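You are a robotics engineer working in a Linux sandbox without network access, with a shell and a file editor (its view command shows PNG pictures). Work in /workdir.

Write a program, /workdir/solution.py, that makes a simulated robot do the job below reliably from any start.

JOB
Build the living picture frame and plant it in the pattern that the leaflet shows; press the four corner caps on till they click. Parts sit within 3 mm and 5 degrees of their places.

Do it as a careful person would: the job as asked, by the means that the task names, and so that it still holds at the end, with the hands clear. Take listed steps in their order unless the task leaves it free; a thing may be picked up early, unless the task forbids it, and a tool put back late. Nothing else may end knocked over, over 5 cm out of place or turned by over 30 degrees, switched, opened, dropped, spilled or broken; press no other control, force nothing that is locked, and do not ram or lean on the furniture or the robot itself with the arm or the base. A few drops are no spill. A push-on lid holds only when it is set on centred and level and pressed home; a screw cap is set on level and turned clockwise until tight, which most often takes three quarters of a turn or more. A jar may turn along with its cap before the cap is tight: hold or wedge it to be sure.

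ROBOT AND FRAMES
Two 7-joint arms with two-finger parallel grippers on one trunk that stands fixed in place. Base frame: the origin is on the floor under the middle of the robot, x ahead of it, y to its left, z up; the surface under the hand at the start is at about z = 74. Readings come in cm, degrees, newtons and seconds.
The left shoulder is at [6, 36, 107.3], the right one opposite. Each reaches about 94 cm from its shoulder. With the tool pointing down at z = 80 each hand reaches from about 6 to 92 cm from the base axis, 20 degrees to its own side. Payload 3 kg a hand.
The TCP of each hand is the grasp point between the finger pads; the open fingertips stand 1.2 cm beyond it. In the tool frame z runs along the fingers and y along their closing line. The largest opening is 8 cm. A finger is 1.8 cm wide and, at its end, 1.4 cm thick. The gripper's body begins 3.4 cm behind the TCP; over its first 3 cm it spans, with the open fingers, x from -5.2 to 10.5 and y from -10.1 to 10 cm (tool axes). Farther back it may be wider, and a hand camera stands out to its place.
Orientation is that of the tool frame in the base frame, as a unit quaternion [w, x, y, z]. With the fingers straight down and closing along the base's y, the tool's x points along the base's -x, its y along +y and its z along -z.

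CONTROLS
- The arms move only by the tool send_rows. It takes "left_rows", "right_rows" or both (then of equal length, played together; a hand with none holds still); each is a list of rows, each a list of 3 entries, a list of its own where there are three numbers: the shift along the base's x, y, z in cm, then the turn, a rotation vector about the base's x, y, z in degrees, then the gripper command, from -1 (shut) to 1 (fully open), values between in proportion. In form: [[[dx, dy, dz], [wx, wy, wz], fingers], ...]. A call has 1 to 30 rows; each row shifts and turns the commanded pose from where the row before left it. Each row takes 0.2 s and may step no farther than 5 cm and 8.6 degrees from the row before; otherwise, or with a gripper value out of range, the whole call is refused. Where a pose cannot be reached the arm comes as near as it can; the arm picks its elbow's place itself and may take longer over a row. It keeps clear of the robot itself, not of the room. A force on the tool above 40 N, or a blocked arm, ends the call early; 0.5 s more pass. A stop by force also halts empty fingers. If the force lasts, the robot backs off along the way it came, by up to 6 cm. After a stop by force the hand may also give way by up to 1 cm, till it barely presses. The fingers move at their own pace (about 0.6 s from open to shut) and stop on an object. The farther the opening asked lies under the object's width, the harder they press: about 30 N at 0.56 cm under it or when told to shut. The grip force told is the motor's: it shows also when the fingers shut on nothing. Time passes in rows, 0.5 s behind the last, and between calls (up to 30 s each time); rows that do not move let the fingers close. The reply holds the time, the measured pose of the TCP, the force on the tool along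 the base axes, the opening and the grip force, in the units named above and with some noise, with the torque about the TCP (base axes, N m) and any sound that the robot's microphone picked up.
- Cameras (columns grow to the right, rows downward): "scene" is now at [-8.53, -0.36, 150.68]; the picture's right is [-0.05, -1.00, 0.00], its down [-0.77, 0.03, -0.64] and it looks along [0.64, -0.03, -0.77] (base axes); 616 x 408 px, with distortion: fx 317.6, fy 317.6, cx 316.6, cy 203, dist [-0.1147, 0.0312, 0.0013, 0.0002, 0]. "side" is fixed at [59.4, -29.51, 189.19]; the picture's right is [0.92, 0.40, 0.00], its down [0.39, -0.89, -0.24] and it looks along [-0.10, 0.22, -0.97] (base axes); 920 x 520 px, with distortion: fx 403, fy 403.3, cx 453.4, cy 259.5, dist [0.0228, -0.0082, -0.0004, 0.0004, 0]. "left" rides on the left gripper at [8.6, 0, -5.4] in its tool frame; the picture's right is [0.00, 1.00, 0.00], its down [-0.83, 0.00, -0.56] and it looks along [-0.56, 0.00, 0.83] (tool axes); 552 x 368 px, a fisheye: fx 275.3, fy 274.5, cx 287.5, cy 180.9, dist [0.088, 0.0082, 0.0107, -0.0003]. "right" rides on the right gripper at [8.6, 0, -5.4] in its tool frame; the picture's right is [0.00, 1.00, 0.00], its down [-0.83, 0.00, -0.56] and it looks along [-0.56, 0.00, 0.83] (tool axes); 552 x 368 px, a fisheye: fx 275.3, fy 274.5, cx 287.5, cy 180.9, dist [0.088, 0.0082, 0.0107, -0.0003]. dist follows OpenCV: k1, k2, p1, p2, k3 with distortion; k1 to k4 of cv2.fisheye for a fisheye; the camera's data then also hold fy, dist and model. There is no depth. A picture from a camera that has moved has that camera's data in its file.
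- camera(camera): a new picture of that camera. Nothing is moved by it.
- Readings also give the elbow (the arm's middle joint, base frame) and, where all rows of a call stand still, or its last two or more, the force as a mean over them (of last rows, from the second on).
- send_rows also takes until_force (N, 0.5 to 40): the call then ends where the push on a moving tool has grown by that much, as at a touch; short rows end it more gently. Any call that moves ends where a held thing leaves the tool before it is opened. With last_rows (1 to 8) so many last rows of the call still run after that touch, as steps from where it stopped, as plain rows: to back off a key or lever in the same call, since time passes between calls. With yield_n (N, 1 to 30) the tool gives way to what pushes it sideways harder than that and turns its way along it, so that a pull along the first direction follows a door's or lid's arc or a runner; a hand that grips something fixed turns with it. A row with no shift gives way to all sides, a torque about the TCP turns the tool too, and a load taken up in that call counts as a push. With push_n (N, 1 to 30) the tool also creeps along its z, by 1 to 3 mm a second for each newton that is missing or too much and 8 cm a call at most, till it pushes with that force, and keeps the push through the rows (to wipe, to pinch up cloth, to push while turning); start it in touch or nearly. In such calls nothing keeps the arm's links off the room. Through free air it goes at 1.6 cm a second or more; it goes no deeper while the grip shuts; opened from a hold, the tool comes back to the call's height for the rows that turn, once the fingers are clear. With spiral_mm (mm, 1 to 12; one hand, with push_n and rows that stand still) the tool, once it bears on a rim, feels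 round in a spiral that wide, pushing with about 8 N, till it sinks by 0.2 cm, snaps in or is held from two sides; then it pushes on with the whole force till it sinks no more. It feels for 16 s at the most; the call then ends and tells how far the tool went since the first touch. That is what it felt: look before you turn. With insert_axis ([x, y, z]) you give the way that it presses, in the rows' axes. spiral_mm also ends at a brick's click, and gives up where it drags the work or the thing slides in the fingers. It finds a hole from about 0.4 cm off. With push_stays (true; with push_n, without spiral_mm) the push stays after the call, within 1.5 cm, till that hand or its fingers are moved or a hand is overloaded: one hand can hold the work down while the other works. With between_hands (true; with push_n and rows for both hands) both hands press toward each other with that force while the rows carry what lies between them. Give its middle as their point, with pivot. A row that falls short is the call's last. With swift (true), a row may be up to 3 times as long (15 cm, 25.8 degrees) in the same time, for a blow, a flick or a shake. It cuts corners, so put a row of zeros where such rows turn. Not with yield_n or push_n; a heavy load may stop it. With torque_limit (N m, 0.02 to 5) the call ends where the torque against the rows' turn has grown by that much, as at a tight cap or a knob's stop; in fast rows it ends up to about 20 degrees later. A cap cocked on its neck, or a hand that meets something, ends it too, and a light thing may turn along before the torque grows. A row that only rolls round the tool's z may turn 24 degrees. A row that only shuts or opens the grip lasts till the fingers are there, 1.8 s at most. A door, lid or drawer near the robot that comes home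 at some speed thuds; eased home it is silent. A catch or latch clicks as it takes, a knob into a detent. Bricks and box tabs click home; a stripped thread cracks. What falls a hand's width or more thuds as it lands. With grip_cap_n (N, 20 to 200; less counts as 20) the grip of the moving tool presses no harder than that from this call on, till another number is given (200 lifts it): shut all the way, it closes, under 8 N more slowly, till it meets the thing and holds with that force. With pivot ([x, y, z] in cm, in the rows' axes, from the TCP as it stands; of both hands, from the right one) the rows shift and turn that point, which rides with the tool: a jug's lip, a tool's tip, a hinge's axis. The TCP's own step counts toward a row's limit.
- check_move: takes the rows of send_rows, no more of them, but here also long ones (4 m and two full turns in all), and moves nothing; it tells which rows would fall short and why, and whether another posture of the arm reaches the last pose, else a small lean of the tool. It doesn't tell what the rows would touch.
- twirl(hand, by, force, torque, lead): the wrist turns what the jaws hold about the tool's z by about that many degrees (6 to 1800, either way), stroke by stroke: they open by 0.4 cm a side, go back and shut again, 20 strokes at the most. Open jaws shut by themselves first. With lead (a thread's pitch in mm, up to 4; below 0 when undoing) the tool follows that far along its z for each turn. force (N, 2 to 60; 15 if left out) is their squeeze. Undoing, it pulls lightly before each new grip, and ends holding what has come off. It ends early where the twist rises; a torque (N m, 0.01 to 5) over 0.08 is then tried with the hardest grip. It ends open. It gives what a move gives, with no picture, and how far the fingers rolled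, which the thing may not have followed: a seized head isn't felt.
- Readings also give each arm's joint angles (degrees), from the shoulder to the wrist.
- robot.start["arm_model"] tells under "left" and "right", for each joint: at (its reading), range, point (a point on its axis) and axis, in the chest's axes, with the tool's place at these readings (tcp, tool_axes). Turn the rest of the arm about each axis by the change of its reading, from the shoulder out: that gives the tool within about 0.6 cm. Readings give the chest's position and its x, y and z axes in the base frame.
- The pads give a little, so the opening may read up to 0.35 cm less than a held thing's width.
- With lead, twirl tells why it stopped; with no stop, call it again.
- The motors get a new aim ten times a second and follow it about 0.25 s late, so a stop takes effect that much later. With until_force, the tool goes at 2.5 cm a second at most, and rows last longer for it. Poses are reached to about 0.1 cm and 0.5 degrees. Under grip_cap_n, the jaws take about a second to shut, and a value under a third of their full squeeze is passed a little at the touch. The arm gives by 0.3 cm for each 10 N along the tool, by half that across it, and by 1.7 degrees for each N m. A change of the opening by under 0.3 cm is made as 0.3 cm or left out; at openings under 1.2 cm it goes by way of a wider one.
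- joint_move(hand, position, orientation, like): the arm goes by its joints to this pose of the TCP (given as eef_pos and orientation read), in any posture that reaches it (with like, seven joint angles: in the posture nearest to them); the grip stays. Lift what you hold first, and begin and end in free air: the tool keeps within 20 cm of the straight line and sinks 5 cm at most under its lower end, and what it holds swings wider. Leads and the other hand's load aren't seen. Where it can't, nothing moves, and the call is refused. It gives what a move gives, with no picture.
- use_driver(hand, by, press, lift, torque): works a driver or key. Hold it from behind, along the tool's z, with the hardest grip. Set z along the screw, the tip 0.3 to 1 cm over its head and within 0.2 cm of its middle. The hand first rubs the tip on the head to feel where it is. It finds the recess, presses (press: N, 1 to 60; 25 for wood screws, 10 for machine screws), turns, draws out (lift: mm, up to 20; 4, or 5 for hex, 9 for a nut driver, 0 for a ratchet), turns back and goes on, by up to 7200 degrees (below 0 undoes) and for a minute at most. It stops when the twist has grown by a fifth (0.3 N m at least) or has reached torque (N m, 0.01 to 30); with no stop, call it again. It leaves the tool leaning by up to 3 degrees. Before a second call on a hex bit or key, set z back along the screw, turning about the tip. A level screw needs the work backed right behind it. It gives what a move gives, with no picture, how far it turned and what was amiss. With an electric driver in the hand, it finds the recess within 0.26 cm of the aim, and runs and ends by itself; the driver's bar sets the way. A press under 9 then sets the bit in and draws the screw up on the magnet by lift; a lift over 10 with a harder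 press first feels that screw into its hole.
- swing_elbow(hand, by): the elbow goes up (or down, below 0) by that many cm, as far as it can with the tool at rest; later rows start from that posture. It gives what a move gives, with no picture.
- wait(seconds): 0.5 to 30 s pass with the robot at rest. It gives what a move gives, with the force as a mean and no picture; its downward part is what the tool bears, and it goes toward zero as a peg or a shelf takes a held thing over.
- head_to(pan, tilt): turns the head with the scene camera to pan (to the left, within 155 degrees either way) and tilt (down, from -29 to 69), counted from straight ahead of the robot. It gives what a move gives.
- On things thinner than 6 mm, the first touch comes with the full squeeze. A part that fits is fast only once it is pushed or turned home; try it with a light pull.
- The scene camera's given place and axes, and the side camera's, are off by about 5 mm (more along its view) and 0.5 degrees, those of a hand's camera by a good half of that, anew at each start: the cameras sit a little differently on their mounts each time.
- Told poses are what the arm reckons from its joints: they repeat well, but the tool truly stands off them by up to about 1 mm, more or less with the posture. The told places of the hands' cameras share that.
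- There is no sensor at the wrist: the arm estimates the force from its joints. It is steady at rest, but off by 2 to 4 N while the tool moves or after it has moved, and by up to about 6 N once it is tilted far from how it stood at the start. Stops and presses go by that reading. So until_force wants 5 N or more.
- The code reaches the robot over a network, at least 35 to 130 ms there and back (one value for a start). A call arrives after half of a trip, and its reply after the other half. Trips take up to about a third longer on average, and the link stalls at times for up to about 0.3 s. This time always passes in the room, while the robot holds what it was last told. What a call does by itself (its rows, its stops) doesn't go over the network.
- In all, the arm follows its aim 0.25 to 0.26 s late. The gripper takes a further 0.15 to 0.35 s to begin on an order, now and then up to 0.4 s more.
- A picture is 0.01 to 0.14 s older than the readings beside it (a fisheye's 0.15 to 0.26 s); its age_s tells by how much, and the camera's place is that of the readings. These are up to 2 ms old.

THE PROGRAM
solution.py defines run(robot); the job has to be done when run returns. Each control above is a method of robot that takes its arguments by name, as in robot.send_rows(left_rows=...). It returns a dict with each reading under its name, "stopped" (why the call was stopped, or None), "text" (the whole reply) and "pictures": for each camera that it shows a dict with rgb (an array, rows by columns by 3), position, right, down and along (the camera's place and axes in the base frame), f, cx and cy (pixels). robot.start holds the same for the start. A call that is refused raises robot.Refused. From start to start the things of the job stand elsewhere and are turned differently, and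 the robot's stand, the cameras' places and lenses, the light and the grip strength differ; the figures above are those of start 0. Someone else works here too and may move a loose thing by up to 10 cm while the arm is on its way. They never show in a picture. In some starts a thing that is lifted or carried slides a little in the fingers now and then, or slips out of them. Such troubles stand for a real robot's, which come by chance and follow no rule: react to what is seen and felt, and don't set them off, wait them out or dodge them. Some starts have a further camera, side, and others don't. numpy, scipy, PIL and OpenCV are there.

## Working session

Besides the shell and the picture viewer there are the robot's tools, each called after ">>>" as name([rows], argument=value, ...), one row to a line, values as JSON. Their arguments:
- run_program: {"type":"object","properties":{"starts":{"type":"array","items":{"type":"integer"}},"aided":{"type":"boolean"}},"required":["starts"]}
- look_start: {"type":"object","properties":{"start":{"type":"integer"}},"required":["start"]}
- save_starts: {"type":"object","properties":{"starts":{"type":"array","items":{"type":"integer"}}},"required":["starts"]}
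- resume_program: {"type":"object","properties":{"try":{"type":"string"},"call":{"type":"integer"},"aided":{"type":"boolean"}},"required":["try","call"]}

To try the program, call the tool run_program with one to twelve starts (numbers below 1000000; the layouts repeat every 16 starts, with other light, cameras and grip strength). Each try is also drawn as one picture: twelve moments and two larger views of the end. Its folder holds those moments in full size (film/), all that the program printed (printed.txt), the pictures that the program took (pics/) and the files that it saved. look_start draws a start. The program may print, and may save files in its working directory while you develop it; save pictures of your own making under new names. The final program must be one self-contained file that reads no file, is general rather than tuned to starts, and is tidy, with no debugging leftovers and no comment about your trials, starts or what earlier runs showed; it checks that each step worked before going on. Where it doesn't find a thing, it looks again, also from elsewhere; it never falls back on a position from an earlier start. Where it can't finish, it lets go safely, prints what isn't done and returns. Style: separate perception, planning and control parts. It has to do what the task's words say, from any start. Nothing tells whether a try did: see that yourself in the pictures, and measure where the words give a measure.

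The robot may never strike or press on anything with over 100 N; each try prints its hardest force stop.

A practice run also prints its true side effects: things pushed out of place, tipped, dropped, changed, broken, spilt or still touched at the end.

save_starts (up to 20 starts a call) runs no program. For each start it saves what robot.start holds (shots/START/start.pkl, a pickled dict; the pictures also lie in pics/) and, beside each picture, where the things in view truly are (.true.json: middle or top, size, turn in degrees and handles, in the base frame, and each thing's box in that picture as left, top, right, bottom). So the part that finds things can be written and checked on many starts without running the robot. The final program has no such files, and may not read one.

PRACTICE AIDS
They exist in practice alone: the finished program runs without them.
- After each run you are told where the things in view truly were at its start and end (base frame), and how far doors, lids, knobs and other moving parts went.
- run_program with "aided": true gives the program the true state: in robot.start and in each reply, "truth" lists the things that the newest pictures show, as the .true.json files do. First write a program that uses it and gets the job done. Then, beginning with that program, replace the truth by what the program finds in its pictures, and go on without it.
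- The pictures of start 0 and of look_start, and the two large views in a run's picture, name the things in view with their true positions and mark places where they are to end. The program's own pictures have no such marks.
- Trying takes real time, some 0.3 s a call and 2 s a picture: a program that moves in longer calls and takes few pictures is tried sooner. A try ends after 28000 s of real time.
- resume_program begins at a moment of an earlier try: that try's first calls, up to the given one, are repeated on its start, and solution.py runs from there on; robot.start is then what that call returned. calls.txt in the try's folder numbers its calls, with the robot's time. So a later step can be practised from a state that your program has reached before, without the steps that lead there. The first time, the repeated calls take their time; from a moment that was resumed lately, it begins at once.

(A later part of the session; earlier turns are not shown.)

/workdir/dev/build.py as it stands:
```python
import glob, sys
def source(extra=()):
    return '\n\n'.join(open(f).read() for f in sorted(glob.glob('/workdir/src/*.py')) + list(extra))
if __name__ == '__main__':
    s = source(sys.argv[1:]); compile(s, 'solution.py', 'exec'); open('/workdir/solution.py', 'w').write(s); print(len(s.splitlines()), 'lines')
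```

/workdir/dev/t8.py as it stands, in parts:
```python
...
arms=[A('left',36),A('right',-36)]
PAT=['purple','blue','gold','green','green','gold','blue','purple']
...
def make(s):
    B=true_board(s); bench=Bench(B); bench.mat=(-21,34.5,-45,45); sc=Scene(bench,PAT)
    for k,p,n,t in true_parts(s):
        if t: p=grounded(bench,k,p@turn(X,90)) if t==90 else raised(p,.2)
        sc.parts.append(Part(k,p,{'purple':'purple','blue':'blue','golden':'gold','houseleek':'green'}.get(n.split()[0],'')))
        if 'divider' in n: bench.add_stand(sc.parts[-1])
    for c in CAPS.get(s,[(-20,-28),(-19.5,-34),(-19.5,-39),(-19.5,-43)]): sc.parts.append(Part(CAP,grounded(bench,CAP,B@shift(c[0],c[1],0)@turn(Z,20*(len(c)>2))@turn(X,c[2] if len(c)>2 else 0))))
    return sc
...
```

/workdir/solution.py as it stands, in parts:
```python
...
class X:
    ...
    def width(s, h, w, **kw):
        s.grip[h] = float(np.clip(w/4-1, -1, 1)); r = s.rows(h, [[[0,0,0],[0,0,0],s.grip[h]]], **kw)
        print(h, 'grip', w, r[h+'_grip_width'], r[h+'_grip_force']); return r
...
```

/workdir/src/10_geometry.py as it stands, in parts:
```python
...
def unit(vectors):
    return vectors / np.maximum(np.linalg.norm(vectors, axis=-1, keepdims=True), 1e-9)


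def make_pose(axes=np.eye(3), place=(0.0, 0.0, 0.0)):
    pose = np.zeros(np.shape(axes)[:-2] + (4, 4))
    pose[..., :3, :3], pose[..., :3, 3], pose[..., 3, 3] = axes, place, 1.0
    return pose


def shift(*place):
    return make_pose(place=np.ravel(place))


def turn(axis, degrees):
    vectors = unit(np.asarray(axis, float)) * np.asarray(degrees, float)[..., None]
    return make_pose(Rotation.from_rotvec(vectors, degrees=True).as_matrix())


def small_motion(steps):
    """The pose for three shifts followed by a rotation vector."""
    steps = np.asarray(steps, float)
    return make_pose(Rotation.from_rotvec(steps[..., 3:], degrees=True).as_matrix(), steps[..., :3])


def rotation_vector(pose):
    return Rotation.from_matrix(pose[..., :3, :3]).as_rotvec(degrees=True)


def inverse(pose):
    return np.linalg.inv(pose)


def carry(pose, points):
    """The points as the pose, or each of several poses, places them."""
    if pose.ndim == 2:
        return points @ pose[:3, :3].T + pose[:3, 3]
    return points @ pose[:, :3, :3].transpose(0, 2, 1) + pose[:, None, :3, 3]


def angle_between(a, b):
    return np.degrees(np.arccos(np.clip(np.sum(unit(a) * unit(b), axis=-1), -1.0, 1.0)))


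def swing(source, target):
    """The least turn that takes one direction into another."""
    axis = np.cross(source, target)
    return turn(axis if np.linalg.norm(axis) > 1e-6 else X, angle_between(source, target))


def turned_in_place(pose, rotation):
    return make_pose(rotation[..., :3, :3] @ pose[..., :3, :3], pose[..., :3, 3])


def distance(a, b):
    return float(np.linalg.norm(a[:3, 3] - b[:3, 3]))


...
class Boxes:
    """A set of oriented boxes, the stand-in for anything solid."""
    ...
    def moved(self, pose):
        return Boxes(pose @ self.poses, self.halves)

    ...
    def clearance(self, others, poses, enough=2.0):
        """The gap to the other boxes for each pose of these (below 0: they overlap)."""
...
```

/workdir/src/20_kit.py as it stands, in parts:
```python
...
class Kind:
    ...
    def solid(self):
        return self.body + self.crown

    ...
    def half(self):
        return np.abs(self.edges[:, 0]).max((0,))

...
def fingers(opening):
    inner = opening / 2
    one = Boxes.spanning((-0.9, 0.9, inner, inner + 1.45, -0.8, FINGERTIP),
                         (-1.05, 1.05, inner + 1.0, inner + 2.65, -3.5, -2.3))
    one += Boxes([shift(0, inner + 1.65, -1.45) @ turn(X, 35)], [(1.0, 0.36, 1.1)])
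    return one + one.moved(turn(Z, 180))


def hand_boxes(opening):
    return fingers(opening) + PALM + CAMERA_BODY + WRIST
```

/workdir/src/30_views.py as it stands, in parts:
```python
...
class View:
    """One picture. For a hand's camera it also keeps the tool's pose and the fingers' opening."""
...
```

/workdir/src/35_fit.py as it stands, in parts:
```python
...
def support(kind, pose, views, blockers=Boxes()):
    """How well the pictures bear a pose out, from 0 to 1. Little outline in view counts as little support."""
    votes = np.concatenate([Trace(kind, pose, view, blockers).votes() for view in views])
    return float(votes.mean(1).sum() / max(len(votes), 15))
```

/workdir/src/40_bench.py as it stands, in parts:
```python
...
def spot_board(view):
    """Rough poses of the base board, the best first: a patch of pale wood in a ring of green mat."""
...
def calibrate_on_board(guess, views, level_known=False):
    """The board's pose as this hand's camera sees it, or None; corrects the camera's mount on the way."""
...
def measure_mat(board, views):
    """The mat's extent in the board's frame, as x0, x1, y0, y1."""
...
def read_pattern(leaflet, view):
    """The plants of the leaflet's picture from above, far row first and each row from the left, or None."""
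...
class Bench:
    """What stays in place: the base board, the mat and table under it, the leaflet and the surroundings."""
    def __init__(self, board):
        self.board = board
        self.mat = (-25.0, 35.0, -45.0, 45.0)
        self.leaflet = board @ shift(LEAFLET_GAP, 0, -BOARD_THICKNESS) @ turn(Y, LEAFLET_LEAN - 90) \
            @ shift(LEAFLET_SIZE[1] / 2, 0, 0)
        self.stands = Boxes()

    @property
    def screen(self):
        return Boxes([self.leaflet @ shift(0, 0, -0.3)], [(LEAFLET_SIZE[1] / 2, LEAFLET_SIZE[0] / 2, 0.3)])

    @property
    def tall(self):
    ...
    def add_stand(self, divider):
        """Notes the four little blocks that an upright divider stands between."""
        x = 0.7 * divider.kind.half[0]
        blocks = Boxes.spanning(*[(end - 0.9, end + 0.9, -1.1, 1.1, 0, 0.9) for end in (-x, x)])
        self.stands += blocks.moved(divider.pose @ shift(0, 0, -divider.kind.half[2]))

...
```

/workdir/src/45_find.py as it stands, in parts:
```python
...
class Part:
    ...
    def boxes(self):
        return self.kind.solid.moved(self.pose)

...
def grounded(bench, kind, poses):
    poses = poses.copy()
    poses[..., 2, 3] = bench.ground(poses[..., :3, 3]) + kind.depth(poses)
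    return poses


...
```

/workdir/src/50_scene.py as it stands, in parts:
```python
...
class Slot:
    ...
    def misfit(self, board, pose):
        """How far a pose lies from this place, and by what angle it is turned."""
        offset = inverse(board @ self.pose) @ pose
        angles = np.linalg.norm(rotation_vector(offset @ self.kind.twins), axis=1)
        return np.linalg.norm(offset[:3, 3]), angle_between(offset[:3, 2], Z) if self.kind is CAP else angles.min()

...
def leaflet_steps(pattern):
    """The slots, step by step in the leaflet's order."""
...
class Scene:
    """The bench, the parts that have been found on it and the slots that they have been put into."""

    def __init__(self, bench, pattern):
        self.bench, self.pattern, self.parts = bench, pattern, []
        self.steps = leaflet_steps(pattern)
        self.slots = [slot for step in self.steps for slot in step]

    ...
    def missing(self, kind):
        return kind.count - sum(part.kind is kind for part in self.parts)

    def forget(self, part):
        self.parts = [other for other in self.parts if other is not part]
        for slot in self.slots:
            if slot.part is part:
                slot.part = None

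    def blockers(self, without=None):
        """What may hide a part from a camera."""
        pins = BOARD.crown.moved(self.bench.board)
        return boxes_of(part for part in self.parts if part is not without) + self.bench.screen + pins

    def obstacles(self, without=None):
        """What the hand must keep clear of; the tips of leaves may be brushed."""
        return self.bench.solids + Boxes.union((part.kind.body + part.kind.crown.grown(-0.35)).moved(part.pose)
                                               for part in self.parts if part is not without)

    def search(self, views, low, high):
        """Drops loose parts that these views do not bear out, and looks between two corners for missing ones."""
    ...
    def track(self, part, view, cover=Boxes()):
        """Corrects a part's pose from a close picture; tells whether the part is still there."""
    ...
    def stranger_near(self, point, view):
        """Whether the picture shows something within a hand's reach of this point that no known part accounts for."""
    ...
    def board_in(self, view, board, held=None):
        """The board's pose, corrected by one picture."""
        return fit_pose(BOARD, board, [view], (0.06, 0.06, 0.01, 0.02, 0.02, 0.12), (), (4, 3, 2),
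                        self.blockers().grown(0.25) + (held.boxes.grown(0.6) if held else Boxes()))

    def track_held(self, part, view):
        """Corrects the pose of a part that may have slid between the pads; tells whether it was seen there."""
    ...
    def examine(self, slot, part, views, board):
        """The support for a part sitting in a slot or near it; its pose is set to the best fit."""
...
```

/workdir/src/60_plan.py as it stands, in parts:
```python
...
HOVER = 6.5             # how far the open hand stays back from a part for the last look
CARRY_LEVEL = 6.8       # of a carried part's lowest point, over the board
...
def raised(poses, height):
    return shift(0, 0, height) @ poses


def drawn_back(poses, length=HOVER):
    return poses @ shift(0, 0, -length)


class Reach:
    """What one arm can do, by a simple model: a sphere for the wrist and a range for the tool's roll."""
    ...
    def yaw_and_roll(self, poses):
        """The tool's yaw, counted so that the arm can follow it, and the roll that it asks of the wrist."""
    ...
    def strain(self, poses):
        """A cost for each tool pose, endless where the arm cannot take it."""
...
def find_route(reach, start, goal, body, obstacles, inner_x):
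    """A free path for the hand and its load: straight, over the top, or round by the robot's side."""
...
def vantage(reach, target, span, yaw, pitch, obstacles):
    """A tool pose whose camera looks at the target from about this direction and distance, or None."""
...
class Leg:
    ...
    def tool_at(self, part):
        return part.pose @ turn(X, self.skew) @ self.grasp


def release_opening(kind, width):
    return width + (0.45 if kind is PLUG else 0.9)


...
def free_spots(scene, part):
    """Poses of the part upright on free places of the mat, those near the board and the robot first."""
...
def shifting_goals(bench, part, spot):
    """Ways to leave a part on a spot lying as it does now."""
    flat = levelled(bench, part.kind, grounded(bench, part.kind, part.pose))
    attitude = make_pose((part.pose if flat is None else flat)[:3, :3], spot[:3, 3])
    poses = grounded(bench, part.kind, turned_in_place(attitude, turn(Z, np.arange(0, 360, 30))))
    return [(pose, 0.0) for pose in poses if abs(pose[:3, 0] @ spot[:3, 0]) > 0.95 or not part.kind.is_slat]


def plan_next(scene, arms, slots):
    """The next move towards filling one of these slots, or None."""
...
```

```bash
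cd /workdir; cat > src/70_control.py <<'E'
# ======================================================================
# Control: one arm
# ======================================================================

STRIDE, SWIVEL = 3.2, 7.5   # the longest shift and turn of a row in free air
TOUCH = 8.0                 # newtons
GENTLE_GRIP, FULL_GRIP = 20, 200


class Mishap(Exception):
    """A step did not go as planned. It names the place that is worth a new look, and a part that got lost."""

    def __init__(self, message, place=None, lost=None):
        super().__init__(message)
        self.place, self.lost = place, lost


def steps_between(poses):
    return np.c_[np.diff(poses[:, :3, 3], axis=0), rotation_vector(poses[1:] @ inverse(poses[:-1]))]


def pace_out(path, stride):
    """The shifts and turns of rows that follow the path, with a soft start and a soft end."""
    steps = steps_between(path)
    effort = np.maximum(np.linalg.norm(steps[:, :3], axis=1) / stride, np.linalg.norm(steps[:, 3:], axis=1) / SWIVEL)
    spent = np.r_[0, np.cumsum(effort + 1e-9)]
    for count in itertools.count(1):
        speeds = np.minimum(0.4 * np.minimum(np.arange(count) + 1, np.arange(count, 0, -1)), 1)
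        if speeds.sum() >= spent[-1]:
            break
    marks = np.interp(np.r_[0, np.cumsum(speeds)] * spent[-1] / speeds.sum(), spent, np.arange(len(path)))
    index = np.minimum(marks.astype(int), len(steps) - 1)
    rest = small_motion(steps[index] * (marks - index)[:, None])
    return steps_between(make_pose(rest[:, :3, :3] @ path[index, :3, :3], path[index, :3, 3] + rest[:, :3, 3]))


class Arm:
    """An arm with its gripper and its camera, and the part that it holds."""

    def __init__(self, robot, name):
        self.robot, self.name = robot, name
        self.reach = Reach(np.add(robot.start["arm_model"][name]["point"][1], robot.start["chest position"]))
        self.eye = Eye()
        self.board = None                # the board's pose by this arm's reckoning
        self.load, self.grasp, self.held_width = None, np.eye(4), 0.0
        self.heard = ""
        self.read(robot.start)
        self.opening = self.width

    @property
    def body(self):
        """The hand and its load, in the tool's frame."""
        load = self.load.kind.solid.moved(inverse(self.grasp)) if self.load else Boxes()
        return hand_boxes(max(self.width, self.opening)) + load

    def read(self, reply):
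        attitude = Rotation.from_quat(np.roll(reply[f"{self.name}_orientation"], -1)).as_matrix()
        self.pose = make_pose(attitude, reply[f"{self.name}_eef_pos"])
        self.width, self.force = reply[f"{self.name}_grip_width"], np.array(reply[f"{self.name}_ft_force"])
        self.stopped = reply.get("stopped") or ""
        self.heard += " ".join(line for line in reply.get("text", "").splitlines() if "heard" in line)
        if part := self.load:
            part.pose = self.pose @ inverse(self.grasp)
            if self.width < self.held_width - 0.5 or "left the tool" in self.stopped:
                self.load = None
                raise Mishap(f"the {part.kind.name} slipped out of the fingers", part.place, part)

    def send(self, steps, **options):
        grip = float(np.clip(self.opening / 4 - 1, -1, 1))
        rows = [[step[:3], step[3:], grip] for step in np.asarray(steps, float).tolist()]
        for first in range(0, len(rows), 30):
            self.read(self.robot.send_rows(**{f"{self.name}_rows": rows[first:first + 30]}, **options))
            if self.stopped:
                break

    def follow(self, path, stride=STRIDE):
        self.send(pace_out(path, stride))
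        if self.stopped or distance(self.pose, path[-1]) > 1.0:
            raise Mishap(f"the {self.name} arm did not get through: {self.stopped or 'out of reach'}")

    def go(self, goal, stride=STRIDE):
        self.follow(np.array([self.pose, goal]), stride)

    def feel(self, goal, force=TOUCH, stride=0.3):
        """Moves towards the goal until something pushes back this hard; tells whether something did."""
        self.send(pace_out(np.array([self.pose, goal]), stride), until_force=force)
        return bool(self.stopped)

    def settle(self):
        for _ in range(4):
            before = self.pose
            self.read(self.robot.wait(seconds=0.6))
            if distance(before, self.pose) < 0.05:
                break

    def look(self):
        self.settle()
        picture = self.robot.camera(camera=self.name)["pictures"][self.name]
        return View(picture, self.eye, self.pose[:3, 3], self.width)

    def set_opening(self, opening, **options):
        self.opening = opening
        self.send(np.zeros((1, 6)), **options)

    def take_hold(self, part, width):
        """Shuts the fingers on a part, which they draw to their middle, and checks its width."""
        self.set_opening(0.0, grip_cap_n=GENTLE_GRIP if part.kind is PLUG else FULL_GRIP)
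        self.settle()
        if not -0.4 < self.width - width < 0.3:
            raise Mishap(f"the fingers did not close on the {part.kind.name}", part.place, part)
        held = inverse(self.pose) @ part.pose
        across = max([*held[:3, :3].T, *-held[:3, :3].T], key=lambda axis: axis[1])
        round_side = part.kind is CAP and abs(held[1, 2]) < 0.7
        held = swing(unit(held[:3, 2] * (0, 1, 0) + 1e-9) * 0 + Y, Y) @ held if round_side else swing(across, Y) @ held
        held[1, 3] = 0.0
        self.load, self.grasp, self.held_width = part, inverse(held), self.width

    def let_go(self, opening):
        self.load = None
        self.set_opening(opening)
E
python3 - <<'E'
import re
s=open('/workdir/src/70_control.py').read()
old=s[s.index("        held = inverse(self.pose) @ part.pose\n"):s.index("        self.load, self.grasp, self.held_width = part, inverse(held)")]
s=s.replace(old,"").replace("self.load, self.grasp, self.held_width = part, inverse(held), self.width","self.load, self.held_width = part, self.width\n        self.grasp = inverse(between_pads(part.kind, inverse(self.pose) @ part.pose))")
s=s.replace('''class Arm:
''','''def between_pads(kind, pose):
    """Where closing fingers leave a part that had this pose in the tool's frame: centred and square to them."""
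    poses = pose @ kind.twins
    axes = np.concatenate([poses[:, :3, :3], -poses[:, :3, :3]]).transpose(0, 2, 1).reshape(-1, 3)
    pose = turned_in_place(pose, swing(axes[axes[:, 1].argmax()], Y))
    return shift(0, -pose[1, 3], 0) @ pose


class Arm:
''').replace("Shuts the fingers on a part, which they draw to their middle, and checks its width.","Shuts the fingers on a part and checks its width.")
open('/workdir/src/70_control.py','w').write(s)
s=open('/workdir/src/50_scene.py').read()
s=s.replace('''    def __init__(self, bench, pattern):
        self.bench, self.pattern, self.parts = bench, pattern, []
        self.steps = leaflet_steps(pattern)
''','''    def __init__(self, bench):
        self.bench = bench
        self.parts, self.pattern, self.steps, self.slots = [], [], [], []

    def adopt(self, pattern):
        self.pattern, self.steps = pattern, leaflet_steps(pattern)
''')
open('/workdir/src/50_scene.py','w').write(s)
s=open('/workdir/dev/t8.py').read().replace("sc=Scene(bench,PAT)","sc=Scene(bench); sc.adopt(PAT)")
open('/workdir/dev/t8.py','w').write(s)
E
cat > src/75_skills.py <<'E'
# ======================================================================
# Control: what the two hands can do
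# ======================================================================

PLACE_LIMITS = (0.3, 5.0)     # how far from its slot a part may sit, in cm and degrees
NUDGES = [(0, 0), (0, 0), (0.08, 0), (-0.08, 0), (0, 0.08), (0, -0.08)]   # the aims that are tried for a tight fit


class Hands:
    """Moves both arms about the scene: to look, to pick parts up and to put them in."""

    def __init__(self, arms, scene):
        self.arms, self.scene, self.bench = arms, scene, scene.bench

    def other(self, arm):
        return self.arms[arm is self.arms[0]]

    def nearest(self, point):
        return min(self.arms, key=lambda arm: np.linalg.norm(arm.reach.shoulder - point))

    def surroundings(self, arm):
        other = self.other(arm)
        return self.scene.obstacles(arm.load) + self.bench.clutter + other.body.moved(other.pose)

    def travel(self, arm, goal, opening=None):
        if opening is not None:
            arm.opening = opening
        inner_x = self.bench.board[0, 3] - 10
        path = find_route(arm.reach, arm.pose, goal, arm.body, self.surroundings(arm), inner_x)
        if path is None:
            raise Mishap(f"there is no free way for the {arm.name} hand")
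        arm.follow(path)

    def park(self, arm):
        home = shift(34, 36 * arm.reach.side, self.bench.board[2, 3] + 26) @ POINTING_DOWN
        if distance(arm.pose, home) > 2:
            self.travel(arm, home)

    def look_at(self, arm, target, span, yaw, pitch):
        """A picture of the target from about this distance and direction, as a list that is empty without one."""
        self.park(self.other(arm))
        pose = vantage(arm.reach, target, span, yaw, pitch, self.surroundings(arm))
        if pose is None:
            return []
        self.travel(arm, pose, 8.0)
        return [arm.look()]

    def look_around(self, arm, target, span, start=0):
        """Pictures of the target from four sides."""
        side = arm.reach.side
        directions = ((0, 25), (side * 75, 5), (0, -15), (side * -70, 5))
        return [view for yaw, pitch in directions for view in self.look_at(arm, target, span, yaw + start, pitch)]

    def touch_board(self, arm, board):
        """The height of the board's top, felt with the shut fingers."""
        contact = raised(board @ shift(-3.5, 0, 0) @ POINTING_DOWN, FINGERTIP)
        self.travel(arm, raised(contact, 8), 0.0)
        arm.go(raised(contact, 1.5))
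        touched = arm.feel(raised(contact, -1.2), stride=0.2)
        level = arm.pose[2, 3] - FINGERTIP
        arm.go(raised(contact, 8))
        return level if touched and abs(level - board[2, 3]) < 1.0 else None

    def back_off(self, arm, height=HOVER):
        """Draws the open hand back from what it has let go."""
        tilted = angle_between(arm.pose[:3, 2], -Z) > 35
        arm.go(drawn_back(arm.pose, height) if tilted else raised(arm.pose, height), 1.6)

    # ---------------------------------------------------------------- taking a part

    def pick(self, leg, part, wary=True):
        arm, scene = leg.arm, self.scene
        self.park(self.other(arm))
        self.travel(arm, drawn_back(leg.tool_at(part)), leg.opening)
        view, expected = arm.look(), part.pose
        if not scene.track(part, view):
            raise Mishap(f"the {part.kind.name} is no longer where it was", part.place, part)
        if wary and scene.stranger_near(part.place, view):
            raise Mishap(f"something new lies by the {part.kind.name}", part.place)
        tool = leg.tool_at(part)
        free = hand_boxes(leg.opening).clearance(scene.obstacles(part), tool[None])[0] > 0
        if not free or distance(expected, part.pose) > 0.5:
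            raise Mishap(f"the {part.kind.name} lies otherwise than planned for")
        self.grasp(leg, part)
        arm.go(raised(arm.pose, 2.0), 0.8)
        arm.go(raised(arm.pose, max(self.bench.board[2, 3] + CARRY_LEVEL - part.boxes.corners()[..., 2].min(), 1)), 2.0)

    def grasp(self, leg, part):
        arm, tool = leg.arm, leg.tool_at(part)
        arm.go(drawn_back(tool, HOVER - 0.8))
        if arm.feel(drawn_back(tool, 0.6), stride=0.5) or arm.feel(tool) and distance(arm.pose, tool) > 0.25:
            raise Mishap(f"the fingers met something on their way to the {part.kind.name}", part.place)
        arm.take_hold(part, leg.width)

    def check_load(self, arm):
        """Takes a picture and reads from it how the part sits in the fingers."""
        view = arm.look()
        if not self.scene.track_held(arm.load, view):
            raise Mishap(f"the {arm.load.kind.name} does not sit in the fingers as it should")
        arm.grasp = inverse(arm.load.pose) @ view.tool
        return view

    def hand_over(self, first, second, part):
        giver, taker = first.arm, second.arm
        self.travel(giver, first.goal @ giver.grasp)
        self.check_load(giver)
        self.travel(taker, drawn_back(second.tool_at(part)), second.opening)
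        if not self.scene.track(part, taker.look(), hand_boxes(giver.width).moved(giver.pose)):
            raise Mishap(f"the {taker.name} hand cannot see the {part.kind.name} that it is to take")
        self.grasp(second, part)
        giver.let_go(first.opening)
        giver.go(drawn_back(giver.pose), 1.6)
        self.park(giver)

    # ---------------------------------------------------------------- putting a part down

    def hover_over(self, arm, goal):
        lowest = arm.load.kind.solid.moved(goal).corners()[..., 2].min()
        self.travel(arm, raised(goal @ arm.grasp, self.bench.board[2, 3] + CARRY_LEVEL - lowest))

    def set_down(self, arm, goal):
        part = arm.load
        self.hover_over(arm, goal)
        arm.go(raised(goal @ arm.grasp, 2.5), 2.0)
        if arm.feel(raised(goal @ arm.grasp, -0.4)):
            arm.go(raised(arm.pose, 0.3))
        arm.let_go(release_opening(part.kind, arm.width))
        self.back_off(arm)

    def line_up(self, arm, slot, goal, nudge):
        """Brings the held part just over its way into the slot; gives its goal as the picture has it."""
        self.hover_over(arm, arm.board @ goal)
        view = self.check_load(arm)
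        board = self.scene.board_in(view, arm.board, arm.load)
        goal = board @ shift(*nudge, 0) @ goal
        entry = slot.kind.entry + (board @ slot.pose - goal)[2, 3]
        for height in (1.3, 0.8, 0.35):
            arm.go(raised(goal @ arm.grasp, entry + height), 1.6)
        return goal

    def put_in(self, leg, slot):
        arm, part = leg.arm, leg.arm.load
        seat_it = {CAP: self.seat_cap, PLUG: self.lower_plug}.get(slot.kind, self.seat_slat)
        for nudge in NUDGES:
            goal = self.line_up(arm, slot, inverse(self.bench.board) @ leg.goal, nudge)
            clear = arm.pose
            if seat_it(arm, goal):
                break
            arm.go(raised(arm.pose, clear[2, 3] - arm.pose[2, 3] + 1.0), 0.6)
        else:
            raise Mishap(f"the {slot} does not go in")
        arm.let_go(release_opening(slot.kind, leg.width))
        arm.settle()
        self.back_off(arm)
        if not self.sits_in(arm, slot, part):
            raise Mishap(f"the {slot} does not sit in its place", part.place, part)
        slot.part = part

    def lower_into(self, arm, goal):
        """Lowers the held part until it bears on something; gives how far it then stands over its goal."""
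        arm.feel(raised(arm.pose, (goal - arm.load.pose)[2, 3] - 0.5))
        return (arm.load.pose - goal)[2, 3]

    def seat_slat(self, arm, goal):
        if self.lower_into(arm, goal) > 0.2:
            return False
        arm.go(raised(arm.pose, 0.25))
        self.check_load(arm)
        ends = np.array([X, -X]) * arm.load.kind.half[0]
        return (carry(arm.load.pose, ends) - carry(goal, ends))[:, 2].max() < 0.8

    def seat_cap(self, arm, goal):
        arm.heard = ""
        if self.lower_into(arm, goal) > 0.45:
            return False
        pushed = 0.0
        while "snap" not in arm.heard and pushed < 1.0 and arm.force[2] < 30:
            arm.go(raised(arm.pose, -0.15))
            pushed += 0.15
        arm.go(raised(arm.pose, pushed + 0.2))
        return "snap" in arm.heard

    def lower_plug(self, arm, goal):
        if arm.feel(goal @ arm.grasp):
            arm.go(raised(arm.pose, 0.3))
        return (arm.load.pose - goal)[2, 3] < 0.7

    def sits_in(self, arm, slot, part):
        """Looks whether a part sits in its slot, from a second side too if one picture leaves doubt."""
        views, seat = [arm.look()], arm.board @ slot.pose
        for turned in (60, -60, None):
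            score = self.scene.examine(slot, part, views, arm.board)
            margin = 1.0 if len(views) > 1 else 0.7
            if score > 0.4 and np.less(slot.misfit(arm.board, part.pose), np.multiply(PLACE_LIMITS, margin)).all():
                part.pose = self.bench.board @ slot.pose
                return True
            if turned is not None:
                views += self.look_at(arm, seat[:3, 3] + (0, 0, 2), 19, turned, 15)
        return False
E
cat > src/80_job.py <<'E'
# ======================================================================
# The job
# ======================================================================

MISHAPS_PER_SLOT = 8
# Where each hand looks on its own side of the board: x, y outwards, the yaw outwards and the pitch.
SURVEY = ((-13, 25, 0, 20), (-12, 43, 40, 15), (3, 43, -30, 15), (21, 42, 0, 5), (20, 30, -25, 0), (4, 26, 45, 10))


class Unfinished(Exception):
    """The job cannot be taken any further."""


def find_board(robot):
    """The board's rough pose, from the head's camera; the head turns while it is not in sight."""
    picture = robot.start["pictures"]["scene"]
    for pan, tilt in ((0, 45), (15, 55), (-15, 55), (0, 35), (None, None)):
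        if (board := spot_board(View(picture, Eye()))) is not None:
            return board
        if pan is not None:
            robot.head_to(pan=pan, tilt=tilt)
            picture = robot.camera(camera="scene")["pictures"]["scene"]
    raise Unfinished("the base board is not to be seen")


class Job:
    def __init__(self, robot):
        self.arms = [Arm(robot, "left"), Arm(robot, "right")]
        self.bench = Bench(find_board(robot))
        self.scene = Scene(self.bench)
        self.hands = Hands(self.arms, self.scene)

    # ---------------------------------------------------------------- getting to know the place

    def measure_board(self, arm):
        """Finds the board exactly with this hand, by sight and by touch, and gives the pictures."""
        views = []
        for start in (0, 25, -25):
            views += self.hands.look_around(arm, self.bench.board[:3, 3], 25, start)
            if views and (board := calibrate_on_board(self.bench.board, views)) is not None:
                self.bench.board = board
                if (level := self.hands.touch_board(arm, board)) is not None:
                    board = calibrate_on_board(raised(board, level - board[2, 3]), views, level_known=True)
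                    if board is not None:
                        arm.board = self.bench.board = board
                        return views
        raise Unfinished(f"the {arm.name} hand cannot make out the base board")

    def read_leaflet(self, arm):
        for x, y, z, span, yaw in ((17, -14, 4, 22, 0), (18, -12, 5, 27, 10), (22, 0, 11, 34, 0), (18, 12, 5, 26, 0)):
            for view in self.hands.look_at(arm, carry(self.bench.board, np.array([x, y, z])), span, yaw, -10):
                if pattern := read_pattern(self.bench.leaflet, view):
                    return pattern
        raise Unfinished("the leaflet's pattern cannot be read")

    def survey_side(self, arm, turned=0):
        side = arm.reach.side
        return [view for x, y, yaw, pitch in SURVEY for view in self.hands.look_at(
            arm, carry(self.bench.board, np.array([x, side * y, 0])), 29, side * (yaw + turned), pitch)]

    def search_side(self, arm, views):
        corners = carry(self.bench.board, np.array([(-25, arm.reach.side * y, 0) for y in (-15, 59)]))[:, :2]
        self.scene.search(views, corners.min(0), corners.max(0) + (58, 0))

    def prepare(self):
        left, right = self.arms
        views = {arm: self.measure_board(arm) + self.survey_side(arm) for arm in self.arms}
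        self.scene.adopt(self.read_leaflet(right))
        self.bench.mat = measure_mat(self.bench.board, views[left] + views[right])
        for arm in (right, left):
            self.search_side(arm, views[arm])
        for part in self.scene.parts:
            if part.kind in (LONG_DIVIDER, SHORT_DIVIDER) and part.tilt < 10:
                self.bench.add_stand(part)

    def search_near(self, place, turned=0):
        """Looks again at the parts round a place, and for missing ones there."""
        target = np.r_[place[:2], self.bench.board[2, 3]]
        views = self.hands.look_around(self.hands.nearest(target), target, 26, turned)
        if len(views) > 1:
            self.scene.search(views, target[:2] - 19, target[:2] + 19)

    def search_everywhere(self, kind, turned):
        for arm in self.arms if kind is PLUG else self.arms[::-1]:
            views = self.survey_side(arm, turned) + self.hands.look_around(arm, self.bench.board[:3, 3], 28, turned)
            self.search_side(arm, views)
            if not self.scene.missing(kind):
                break

    # ---------------------------------------------------------------- building

    def carry_out(self, plan, wary):
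        hands, last = self.hands, plan.legs[-1]
        hands.pick(plan.legs[0], plan.part, wary)
        if len(plan.legs) > 1:
            hands.hand_over(*plan.legs, plan.part)
        if plan.slot:
            hands.put_in(last, plan.slot)
        else:
            hands.set_down(last.arm, last.goal)
            self.scene.forget(plan.part)
            self.search_near(plan.part.place)

    def free_hands(self):
        """Lays down what a hand still holds and takes both hands up out of the way; gives the places used."""
        places = []
        for arm in sorted(self.arms, key=lambda arm: bool(arm.load)):
            if not arm.load and arm.opening < arm.width + 0.3:
                arm.set_opening(arm.width + 0.9)
            low = self.bench.board[2, 3] + CARRY_LEVEL - arm.body.moved(arm.pose).corners()[..., 2].min()
            if low > 1:
                self.hands.back_off(arm, low) if not arm.load else arm.go(raised(arm.pose, low), 1.0)
            if part := arm.load:
                self.hands.set_down(arm, plan_lay_down(self.scene, arm))
                self.scene.forget(part)
                places.append(part.place)
        return places

    def recover(self, mishap, turned):
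        if mishap.lost:
            self.scene.forget(mishap.lost)
        for place in self.free_hands() + ([] if mishap.place is None else [mishap.place]):
            self.search_near(place, turned)

    def fill_one(self, slots):
        """Fills one of these slots, getting over mishaps on the way."""
        mishap, wary = None, True
        for attempt in range(MISHAPS_PER_SLOT):
            turned = (0, 20, -20, 35)[attempt // 2 % 4]
            try:
                if mishap:
                    self.recover(mishap, turned)
                mishap, plan = None, plan_next(self.scene, self.arms, slots)
                if plan is None:
                    self.search_everywhere(slots[0].kind, 35 - 2 * turned)
                    continue
                self.carry_out(plan, wary)
                if plan.slot:
                    return
            except Mishap as new:
                print(f"Mishap: {new}.")
                mishap, wary = new, wary and "something new" not in str(new)
        raise Unfinished(f"no way was found to put in the {slots[0]}")

    def build(self):
        for step in self.scene.steps:
            while slots := [slot for slot in step if not slot.part]:
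                self.fill_one(slots)

    def withdraw(self):
        for _ in range(3):
            try:
                self.free_hands()
                for arm in self.arms:
                    self.hands.park(arm)
                return
            except Mishap as mishap:
                print(f"Mishap: {mishap}.")


def run(robot):
    job = None
    try:
        job = Job(robot)
        job.prepare()
        job.build()
        print("The frame is built and planted.")
    except (Unfinished, Mishap, robot.Refused) as reason:
        undone = [str(slot) for slot in job.scene.slots if not slot.part] if job else []
        print(f"Stopped, because {reason}. Not in place: {'; '.join(undone) or 'any of the parts'}.")
    if job:
        job.withdraw()
E
cat >> src/60_plan.py <<'E'


def plan_lay_down(scene, arm):
    """Where the hand can leave the part that it holds: on a free spot, or else right under it."""
    part, hand = arm.load, hand_boxes(arm.width + 0.9)
    goals = np.array([pose for spot in free_spots(scene, part) for pose, _ in shifting_goals(scene.bench, part, spot)]
                     + [grounded(scene.bench, part.kind, part.pose)])
    gaps = hand.clearance(scene.obstacles(part), goals @ arm.grasp, 0.5)
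    return goals[np.argmin(arm.reach.strain(goals @ arm.grasp) - 10 * gaps + np.linspace(0, 1, len(goals)) ** 50 * 20)]
E
cat > dev/trace.py <<'E'
# ---- development tracer (never part of the final file)
import pickle as _pickle, time as _time, resource as _resource, traceback as _traceback
np.set_printoptions(precision=2, suppress=True, linewidth=200)
class _Logged:
    def __init__(s, robot):
        s.r, s.start, s.Refused, s.n, s.pics, s.t, s.truth = robot, robot.start, robot.Refused, 0, 0, 0.0, None
        s.f = open('log.pkl', 'wb') if not getattr(robot, 'replay', 0) else None
        s.dump(('start', {}, robot.start))
    def dump(s, e):
        if s.f: _pickle.dump(e, s.f); s.f.flush()
    def __getattr__(s, name):
        def call(**kw):
            r = getattr(s.r, name)(**kw); s.n += 1; s.pics += name == 'camera'; s.t = r.get('time', s.t)
            if name == 'camera': s.truth = r.get('truth')
            s.dump((name, kw, r))
            heard = [l for l in r.get('text', '').splitlines() if 'heard' in l]
            if heard or (r.get('stopped') and 'as much as was asked' not in r['stopped']): _say('!!', heard, r.get('stopped'))
            return r
        return call
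_R = None; _J = None
def _say(*a): print('[%d p%d %.0fs]' % (_R.n, _R.pics, _R.t), *a, flush=True)
def _six(p): return np.r_[p[:3, 3], rotation_vector(p)]
def _keep(name, *a):
    if _R.f: _pickle.dump(a, open('k%04d_%s.pkl' % (_R.n, name), 'wb'))
def _wrap(owner, name, before=None, after=None):
    get, put = (owner.get, owner.__setitem__) if isinstance(owner, dict) else (lambda n: getattr(owner, n), lambda n, v: setattr(owner, n, v))
    f = get(name)
    def g(*a, **k):
        t = _time.process_time(); b = before(*a, **k) if before else None
        r = f(*a, **k)
        if after: after(r, b, _time.process_time() - t, *a, **k)
        return r
    put(name, g)
def _leg(l, part):
    a, b, r = l.tool_at(part), l.goal @ l.grasp, l.arm.reach
    return f'{l.arm.name[0]} c{l.cost:.1f} o{l.opening:.1f} k{l.skew:.0f} g{l.grasp[:3,3].round(1).tolist()} yaw {r.yaw_and_roll(a)[0]:.0f}>{r.yaw_and_roll(b)[0]:.0f} tilt {angle_between(a[:3,2],-Z):.0f}>{angle_between(b[:3,2],-Z):.0f}'
def _part(p): return f'{p.plant} {p.kind.name} {p.place.round(1).tolist()} t{p.tilt:.0f}'.strip()
_G = globals()
_wrap(_G, 'calibrate_on_board', after=lambda r, b, t, g, v, **k: _say('cal', None if r is None else _six(r), _six(v[0].eye.correction), len(v)))
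_wrap(_G, 'measure_mat', after=lambda r, *a: _say('mat', r))
_wrap(_G, 'read_pattern', after=lambda r, *a: _say('pattern', r))
_wrap(_G, 'plan_next', after=lambda r, b, t, *a: _say('PLAN %.1fs' % t, *([None] if r is None else [_part(r.part), '->', r.slot, *[_leg(l, r.part) for l in r.legs]])))
_wrap(Scene, 'search', lambda s, *a: list(s.parts), lambda r, b, t, s, *a: _say('search %.1fs' % t, 'dropped', [_part(p) for p in b if p not in s.parts], 'new', [_part(p) for p in s.parts if p not in b], 'missing', [k.name for k in KINDS if s.missing(k)], 'MB', _resource.getrusage(0).ru_maxrss // 1024))
_wrap(Scene, 'track', lambda s, p, *a: p.pose, lambda r, b, t, s, p, v, *a: _say('  track', r, _six(inverse(b) @ p.pose), 'sup %.2f' % support(p.kind, p.pose, [v], s.blockers(p))))
_wrap(Scene, 'track_held', lambda s, p, *a: p.pose, lambda r, b, t, s, p, v: _say('  held', r, _six(inverse(v.tool) @ p.pose @ inverse(b) @ v.tool), 'sup %.2f' % support(p.kind, p.pose, [v])))
_wrap(Scene, 'board_in', after=lambda r, b, t, s, v, bd, *a: _say('  board', _six(inverse(bd) @ r)[[0, 1, 5]]))
_wrap(Scene, 'examine', after=lambda r, b, t, s, slot, p, v, bd: _say('  examine %.2f' % r, len(v), (p.pose - bd @ slot.pose)[:3, 3], np.array(slot.misfit(bd, p.pose))))
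_wrap(Arm, 'take_hold', after=lambda r, b, t, a, p, w: _say('  hold %.2f' % a.width))
_wrap(Hands, 'line_up', after=lambda r, b, t, h, a, *x: _say('  lined', (a.load.pose - r)[:2, 3], rotation_vector(a.load.pose @ inverse(r))))
_wrap(Hands, 'lower_into', after=lambda r, b, t, h, a, g: _say('  rise %.2f' % r, (a.load.pose - g)[:2, 3], 'F', a.force))
_wrap(Hands, 'touch_board', after=lambda r, *a: _say('touch', r))
_run = run
def run(robot):
    global _R
    _R = _Logged(robot)
    try: _run(_R)
    finally: _say('END cpu %.0f' % _time.process_time(), 'MB', _resource.getrusage(0).ru_maxrss // 1024)
E
python3 - <<'E'
s=open('/workdir/src/40_bench.py').read()
s=s.replace('''        self.leaflet = board @ shift(LEAFLET_GAP, 0, -BOARD_THICKNESS) @ turn(Y, LEAFLET_LEAN - 90) \\
            @ shift(LEAFLET_SIZE[1] / 2, 0, 0)
        self.stands = Boxes()
''','''        self.stands = Boxes()

    @property
    def leaflet(self):
        foot = self.board @ shift(LEAFLET_GAP, 0, -BOARD_THICKNESS)
        return foot @ turn(Y, LEAFLET_LEAN - 90) @ shift(LEAFLET_SIZE[1] / 2, 0, 0)
''')
open('/workdir/src/40_bench.py','w').write(s)
E
python3 dev/build.py dev/trace.py; python3 -m pyflakes solution.py 2>&1 | head; python3 -c "
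import pickle;d=pickle.load(open('shots/0/start.pkl','rb'));print(d.keys()); print(d['arm_model']['left']['point'][1], d['chest position'])"
```

```text
2004 lines
python3.13: No module named pyflakes
dict_keys(['stopped', 'text', 'time', 'left_eef_pos', 'left_orientation', 'left_ft_force', 'left_moment', 'left_grip_width', 'left_grip_force', 'left_joint angles', 'left_elbow', 'right_eef_pos', 'right_orientation', 'right_ft_force', 'right_moment', 'right_grip_width', 'right_grip_force', 'right_joint angles', 'right_elbow', 'chest position', 'chest axes', 'head pan, tilt', 'pictures', 'arm_model'])
[6.0, 36.0, 0.0] [-0.01, 0.01, 107.31]
```

```bash
cd /workdir; (for i in $(seq 1 12); do sleep 20; ps aux --sort=-%cpu | head -4 | cut -c1-200; free -m | sed -n 2p; done > /tmp/mon.txt 2>&1 &) ; echo ok
```

```text
ok
```

>>> run_program(starts=[0], aided=true)

```text
start 0: the program ran to its end; ended at 593 s after 430 calls; force stops 0; side effects: lp cap0 is still touched; picture: runs/009_start0/film.png
truly, at the start (base frame, cm): long frame side middle [55.0, -24.0, 76.9], turned 0.0 degrees; short frame side middle [75.6, -44.7, 76.9], turned 178.0 degrees; long frame side middle [55.0, -29.5, 76.9], turned 0.0 degrees; short frame side middle [61.5, -40.2, 76.9], turned 0.0 degrees; long divider middle [41.5, -4.5, 76.8], turned -90.0 degrees; short divider middle [44.5, -36.0, 76.6], turned 0.0 degrees; short divider middle [44.5, -40.5, 76.6], turned 0.0 degrees; short divider middle [44.5, -45.0, 76.6], turned 0.0 degrees; purple echeveria plug middle [56.4, 15.6, 77.8], turned 93.0 degrees; blue echeveria plug middle [41.2, 38.5, 77.8], turned 105.0 degrees; golden sedum plug middle [65.8, 14.0, 77.9], turned 136.0 degrees; houseleek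 plug middle [46.5, 17.4, 77.8], turned -90.0 degrees; houseleek plug middle [48.9, 36.6, 77.8], turned 134.0 degrees; golden sedum plug middle [46.5, 26.2, 77.9], turned -90.0 degrees; blue echeveria plug middle [67.9, 25.2, 77.8], turned -173.0 degrees; purple echeveria plug middle [70.2, 35.8, 77.8], turned 38.0 degrees
truly, at the end (base frame, cm): long frame side middle [50.7, -4.4, 78.1], turned 90.0 degrees; short frame side middle [57.1, -16.6, 78.1], turned 180.0 degrees; long frame side middle [63.5, -4.4, 78.1], turned 90.0 degrees; short frame side middle [57.1, 7.8, 78.1], turned 0.0 degrees; long divider middle [41.5, -4.5, 76.8], turned -90.0 degrees; short divider middle [44.5, -36.0, 76.6], turned 0.0 degrees; short divider middle [44.5, -40.5, 76.6], turned 0.0 degrees; short divider middle [44.5, -45.0, 76.6], turned 0.0 degrees; purple echeveria plug middle [56.4, 15.6, 77.8], turned 93.0 degrees; blue echeveria plug middle [41.2, 38.5, 77.8], turned 105.0 degrees; golden sedum plug middle [65.8, 14.0, 77.9], turned 136.0 degrees; houseleek plug middle [46.5, 17.4, 77.8], turned -90.0 degrees; houseleek plug middle [48.9, 36.6, 77.8], turned 134.0 degrees; golden sedum plug middle [46.5, 26.2, 77.9], turned -90.0 degrees; blue echeveria plug middle [67.9, 25.2, 77.8], turned -173.0 degrees; purple echeveria plug middle [70.2, 35.8, 77.8], turned 38.0 degrees
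gh: stopped in row 1 (right hand): the arm was blocked (forearm on something outside); the commanded pose is now the measured one.
[426 p71 589s] !! [] stopped in row 2 (right hand): the arm was blocked (forearm on something outside); the commanded pose is now the measured one
Mishap: the right arm did not get through: stopped in row 2 (right hand): the arm was blocked (forearm on something outside); the commanded pose is now the measured one.
[427 p71 590s] !! [] stopped in row 2 (right hand): the arm was blocked (forearm on something outside); the commanded pose is now the measured one
Mishap: the right arm did not get through: stopped in row 2 (right hand): the arm was blocked (forearm on something outside); the commanded pose is now the measured one.
Stopped, because no way was found to put in the cap at x 6.4, y 12.2 of the board. Not in place: cap at x 6.4, y 12.2 of the board; cap at x 6.4, y -12.2 of the board; cap at x -6.4, y 12.2 of the board; cap at x -6.4, y -12.2 of the board; long divider at x 0.0, y 0.0 of the board; short divider at x 0.0, y 0.0 of the board; short divider at x 0.0, y 5.8 of the board; short divider at x 0.0, y -5.8 of the board; purple plug at x 2.9, y 8.7 of the board; blue plug at x 2.9, y 2.9 of the board; gold plug at x 2.9, y -2.9 of the board; green plug at x 2.9, y -8.7 of the board; green plug at x -2.9, y 8.7 of the board; gold plug at x -2.9, y 2.9 of the board; blue plug at x -2.9, y -2.9 of the board; purple plug at x -2.9, y -8.7 of the board.
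[428 p71 591s] !! [] stopped in row 2 (right hand): the arm was blocked (forearm on something outside); the commanded pose is now the measured one
Mishap: the right arm did not get through: stopped in row 2 (right hand): the arm was blocked (forearm on something outside); the commanded pose is now the measured one.
[429 p71 592s] !! [] stopped in row 2 (right hand): the arm was blocked (forearm on something outside); the commanded pose is now the measured one
Mishap: the right arm did not get through: stopped in row 2 (right hand): the arm was blocked (forearm on something outside); the commanded pose is now the measured one.
[430 p71 593s] !! [] stopped in row 2 (right hand): the arm was blocked (forearm on something outside); the commanded pose is now the measured one
Mishap: the right arm did not get through: stopped in row 2 (right hand): the arm was blocked (forearm on something outside); the commanded pose is now the measured one.
[430 p71 593s] END cpu 47 MB 456
```

```bash
cd /workdir; cut -c1-330 runs/009_start0/printed.txt | head -70; tail -12 /tmp/mon.txt; ls runs/009_start0 runs/009_start0/pics | head -30
```

```text
[15 p4 20s] cal [56.99 -4.46 76.11  0.    0.01 -0.24] [-0.31  0.02  0.55 -0.02  0.03  0.03] 4
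[19 p4 30s] touch 76.13
[19 p4 30s] cal [56.99 -4.46 76.13  0.01  0.02 -0.23] [-0.31  0.03  0.53 -0.01  0.03  0.02] 4
[51 p14 72s] cal [57.02 -4.47 76.16  0.02  0.04 -0.2 ] [-0.09  0.05  0.62 -0.33 -0.2  -0.1 ] 4
[55 p14 81s] touch 76.11
[55 p14 81s] cal [57.02 -4.47 76.11  0.02  0.06 -0.21] [-0.09  0.03  0.66 -0.32 -0.2  -0.09] 4
[78 p21 109s] pattern ['purple', 'blue', 'gold', 'green', 'green', 'gold', 'blue', 'purple']
[78 p21 109s] mat [-21.12  34.88 -44.88  44.88]
[78 p21 109s] search 9.9s dropped [] new ['long side [55.0, -29.5, 76.9] t0', 'long side [55.0, -24.0, 76.9] t0', 'short side [61.5, -40.2, 76.9] t0', 'short side [75.6, -44.7, 76.9] t0', 'long divider [41.5, -4.4, 76.8] t0', 'short divider [44.5, -36.0, 76.6] t0', 'short divider [44.5, -40.5, 76.6] t0', 'short divider [44.5, -4
[78 p21 109s] search 6.7s dropped [] new ['gold plug [65.7, 14.0, 76.5] t0', 'blue plug [67.8, 25.2, 76.4] t0', 'purple plug [70.2, 35.8, 76.5] t0', 'purple plug [56.4, 15.6, 76.5] t0', 'green plug [46.5, 17.4, 76.5] t0', 'green plug [48.9, 36.7, 76.4] t0', 'gold plug [46.5, 26.2, 76.4] t0', 'blue plug [41.2, 38.6, 76.4] t0'] mi
[78 p21 109s] PLAN 2.0s long side [55.0, -29.5, 76.9] t0 -> long side at x 6.4, y 0.0 of the board r c0.8 o4.2 k0 g[4.9, -0.0, 0.9] yaw -0>90 tilt 0>0
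[81 p22 132s]   track True [-0.02  0.02 -0.   -0.01  0.07 -0.1 ] sup 0.85
[86 p22 140s]   hold 1.98
[91 p23 147s]   held True [-0.01  0.02 -0.02  0.01  0.39  0.1 ] sup 0.70
[91 p23 147s]   board [-0.01  0.    0.  ]
[94 p23 150s]   lined [-0.01  0.02] [0.07 0.23 0.07]
[95 p23 155s]   rise 0.00 [0.01 0.03] F [-1.3  0.2  2.1]
[99 p24 158s]   held True [-0.01  0.   -0.01 -0.18  0.12  0.24] sup 0.65
[104 p25 163s]   examine 0.87 1 [0.02 0.06 0.01] [0.07 0.3 ]
[104 p25 163s] PLAN 1.1s long side [55.0, -24.0, 76.9] t0 -> long side at x -6.4, y 0.0 of the board r c1.2 o4.2 k0 g[7.7, -0.0, 0.9] yaw -0>90 tilt 0>0
[107 p26 169s]   track True [-0.02  0.02 -0.02 -0.03  0.07 -0.06] sup 0.76
[112 p26 177s]   hold 1.98
[117 p27 184s]   held True [ 0.01  0.01 -0.08  0.04 -0.15  0.15] sup 0.70
[117 p27 184s]   board [ 0.01 -0.03  0.  ]
[120 p27 187s]   lined [0.06 0.09] [ 0.15  0.12 -0.09]
[121 p27 192s]   rise 0.08 [0.08 0.06] F [-1.6 -0.3  1.4]
[124 p28 194s]   held True [-0.01  0.01  0.02 -0.06  0.54 -0.15] sup 0.62
[129 p29 200s]   examine 0.84 1 [ 0.09  0.01 -0.05] [0.11 0.45]
[129 p29 200s] PLAN 0.6s short side [61.5, -40.2, 76.9] t0 -> short side at x 0.0, y 12.2 of the board r c0.1 o4.2 k0 g[0.0, -0.0, 0.9] yaw -0>-0 tilt 0>0
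[133 p30 206s]   track True [-0.05 -0.   -0.    0.01  0.03  0.01] sup 0.94
[138 p30 214s]   hold 1.96
[143 p31 222s]   held True [0.02 0.02 0.01 0.09 0.33 0.12] sup 0.49
[143 p31 222s]   board [-0.04  0.   -0.  ]
[146 p31 225s]   lined [-0.02  0.05] [ 0.09  0.22 -0.23]
[147 p31 229s]   rise 0.01 [-0.01  0.02] F [ 0.2 -0.8  0.6]
[150 p32 230s]   held True [0.01 0.   0.   0.02 0.11 0.13] sup 0.54
[155 p33 236s]   examine 0.74 1 [ 0.    0.06 -0.07] [0.1  0.91]
[155 p33 236s] PLAN 0.2s short side [75.6, -44.7, 76.9] t0 -> short side at x 0.0, y -12.2 of the board r c0.0 o4.2 k0 g[0.0, -0.0, 0.9] yaw -2>-0 tilt 0>0
[158 p34 242s]   track True [-0.02 -0.03  0.01  0.    0.05 -0.02] sup 0.94
[163 p34 250s]   hold 1.96
[168 p35 258s]   held True [-0.02  0.01 -0.06  0.17  0.12  0.28] sup 0.55
[168 p35 258s]   board [ 0.03 -0.   -0.  ]
[171 p35 261s]   lined [0.07 0.02] [-0.08 -0.15 -0.11]
[172 p35 264s]   rise 0.03 [0.07 0.02] F [-0.8 -0.5  2.3]
[175 p36 266s]   held True [-0.    0.01 -0.    0.04  0.24  0.02] sup 0.56
[180 p37 272s]   examine 0.74 1 [ 0.1   0.06 -0.08] [0.14 0.92]
[180 p37 272s] PLAN 1.7s cap [73.0, -29.7, 75.6] t0 -> cap at x 6.4, y 12.2 of the board r c1.0 o3.9 k0 g[-0.0, -0.0, 0.8] yaw 14>30 tilt 0>0
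[183 p38 277s]   track True [-0.06 -0.    0.01 -0.    0.   -0.4 ] sup 0.79
[188 p38 284s]   hold 1.72
[194 p39 293s]   held True [ 0.36  0.01 -0.33 -0.92 -2.81 -0.01] sup 0.84
[194 p39 293s]   board [-0.01 -0.    0.01]
[197 p39 296s]   lined [ 0.01 -0.01] [0.32 0.01 0.48]
[198 p39 298s]   rise 1.21 [0.04 0.03] F [-1.3 -1.6 -0.1]
[202 p40 301s]   held True [-0.04 -0.    0.01 -0.39  4.53 -0.46] sup 0.84
[202 p40 301s]   board [-0.01 -0.    0.01]
[205 p40 304s]   lined [-0.01  0.03] [ 0.31 -0.21 -0.12]
[206 p40 305s]   rise 1.15 [0.06 0.07] F [-1.7 -1.2  0.8]
[210 p41 308s]   held True [-0.06 -0.    0.03 -1.08  3.22 -0.46] sup 0.78
[210 p41 308s]   board [-0.02 -0.    0.01]
[213 p41 311s]   lined [-0.03  0.05] [ 0.31  0.06 -0.16]
[214 p41 312s]   rise 1.13 [-0.01  0.07] F [-0.4 -1.2  1. ]
[218 p42 316s]   held True [ 0.03  0.02 -0.03  1.77  7.41 -0.19] sup 0.79
[218 p42 316s]   board [-0.01 -0.    0.01]
[221 p42 319s]   lined [0.04 0.03] [-0.01 -0.    0.24]
[222 p42 320s]   rise 1.14 [0.08 0.06] F [-0.1 -0.5  1.6]
[226 p43 324s]   held True [ 0.08 -0.   -0.06  0.47  3.67 -0.17] sup 0.75
[226 p43 324s]   board [-0.02  0.    0.02]
[229 p43 326s]   lined [ 0.02 -0.09] [ 0.15 -0.32  0.08]
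[230 p43 328s]   rise 1.10 [ 0.05 -0.06] F [-0.2 -1.2  0.7]
[234 p44 331s]   held True [-0.05  0.01  0.03 -0.39  6.08 -0.19] sup 0.74
Mem:            3984         468        3453          13         282        3516
USER       PID %CPU %MEM    VSZ   RSS TTY      STAT START   TIME COMMAND
Mem:            3984         468        3452          13         283        3516
USER       PID %CPU %MEM    VSZ   RSS TTY      STAT START   TIME COMMAND
Mem:            3984         467        3453          13         284        3517
runs/009_start0:
calls.txt
film
film.png
pics
printed.txt
solution.py

runs/009_start0/pics:
000_left.json
000_left.png
000_right.json
000_right.png
000_scene.json
000_scene.png
000_side.json
000_side.png
006_left.json
006_left.png
010_left.json
010_left.png
014_left.json
014_left.png
018_left.json
018_left.png
027_left.json
027_left.png
030_left.json
030_left.png
034_left.json
```

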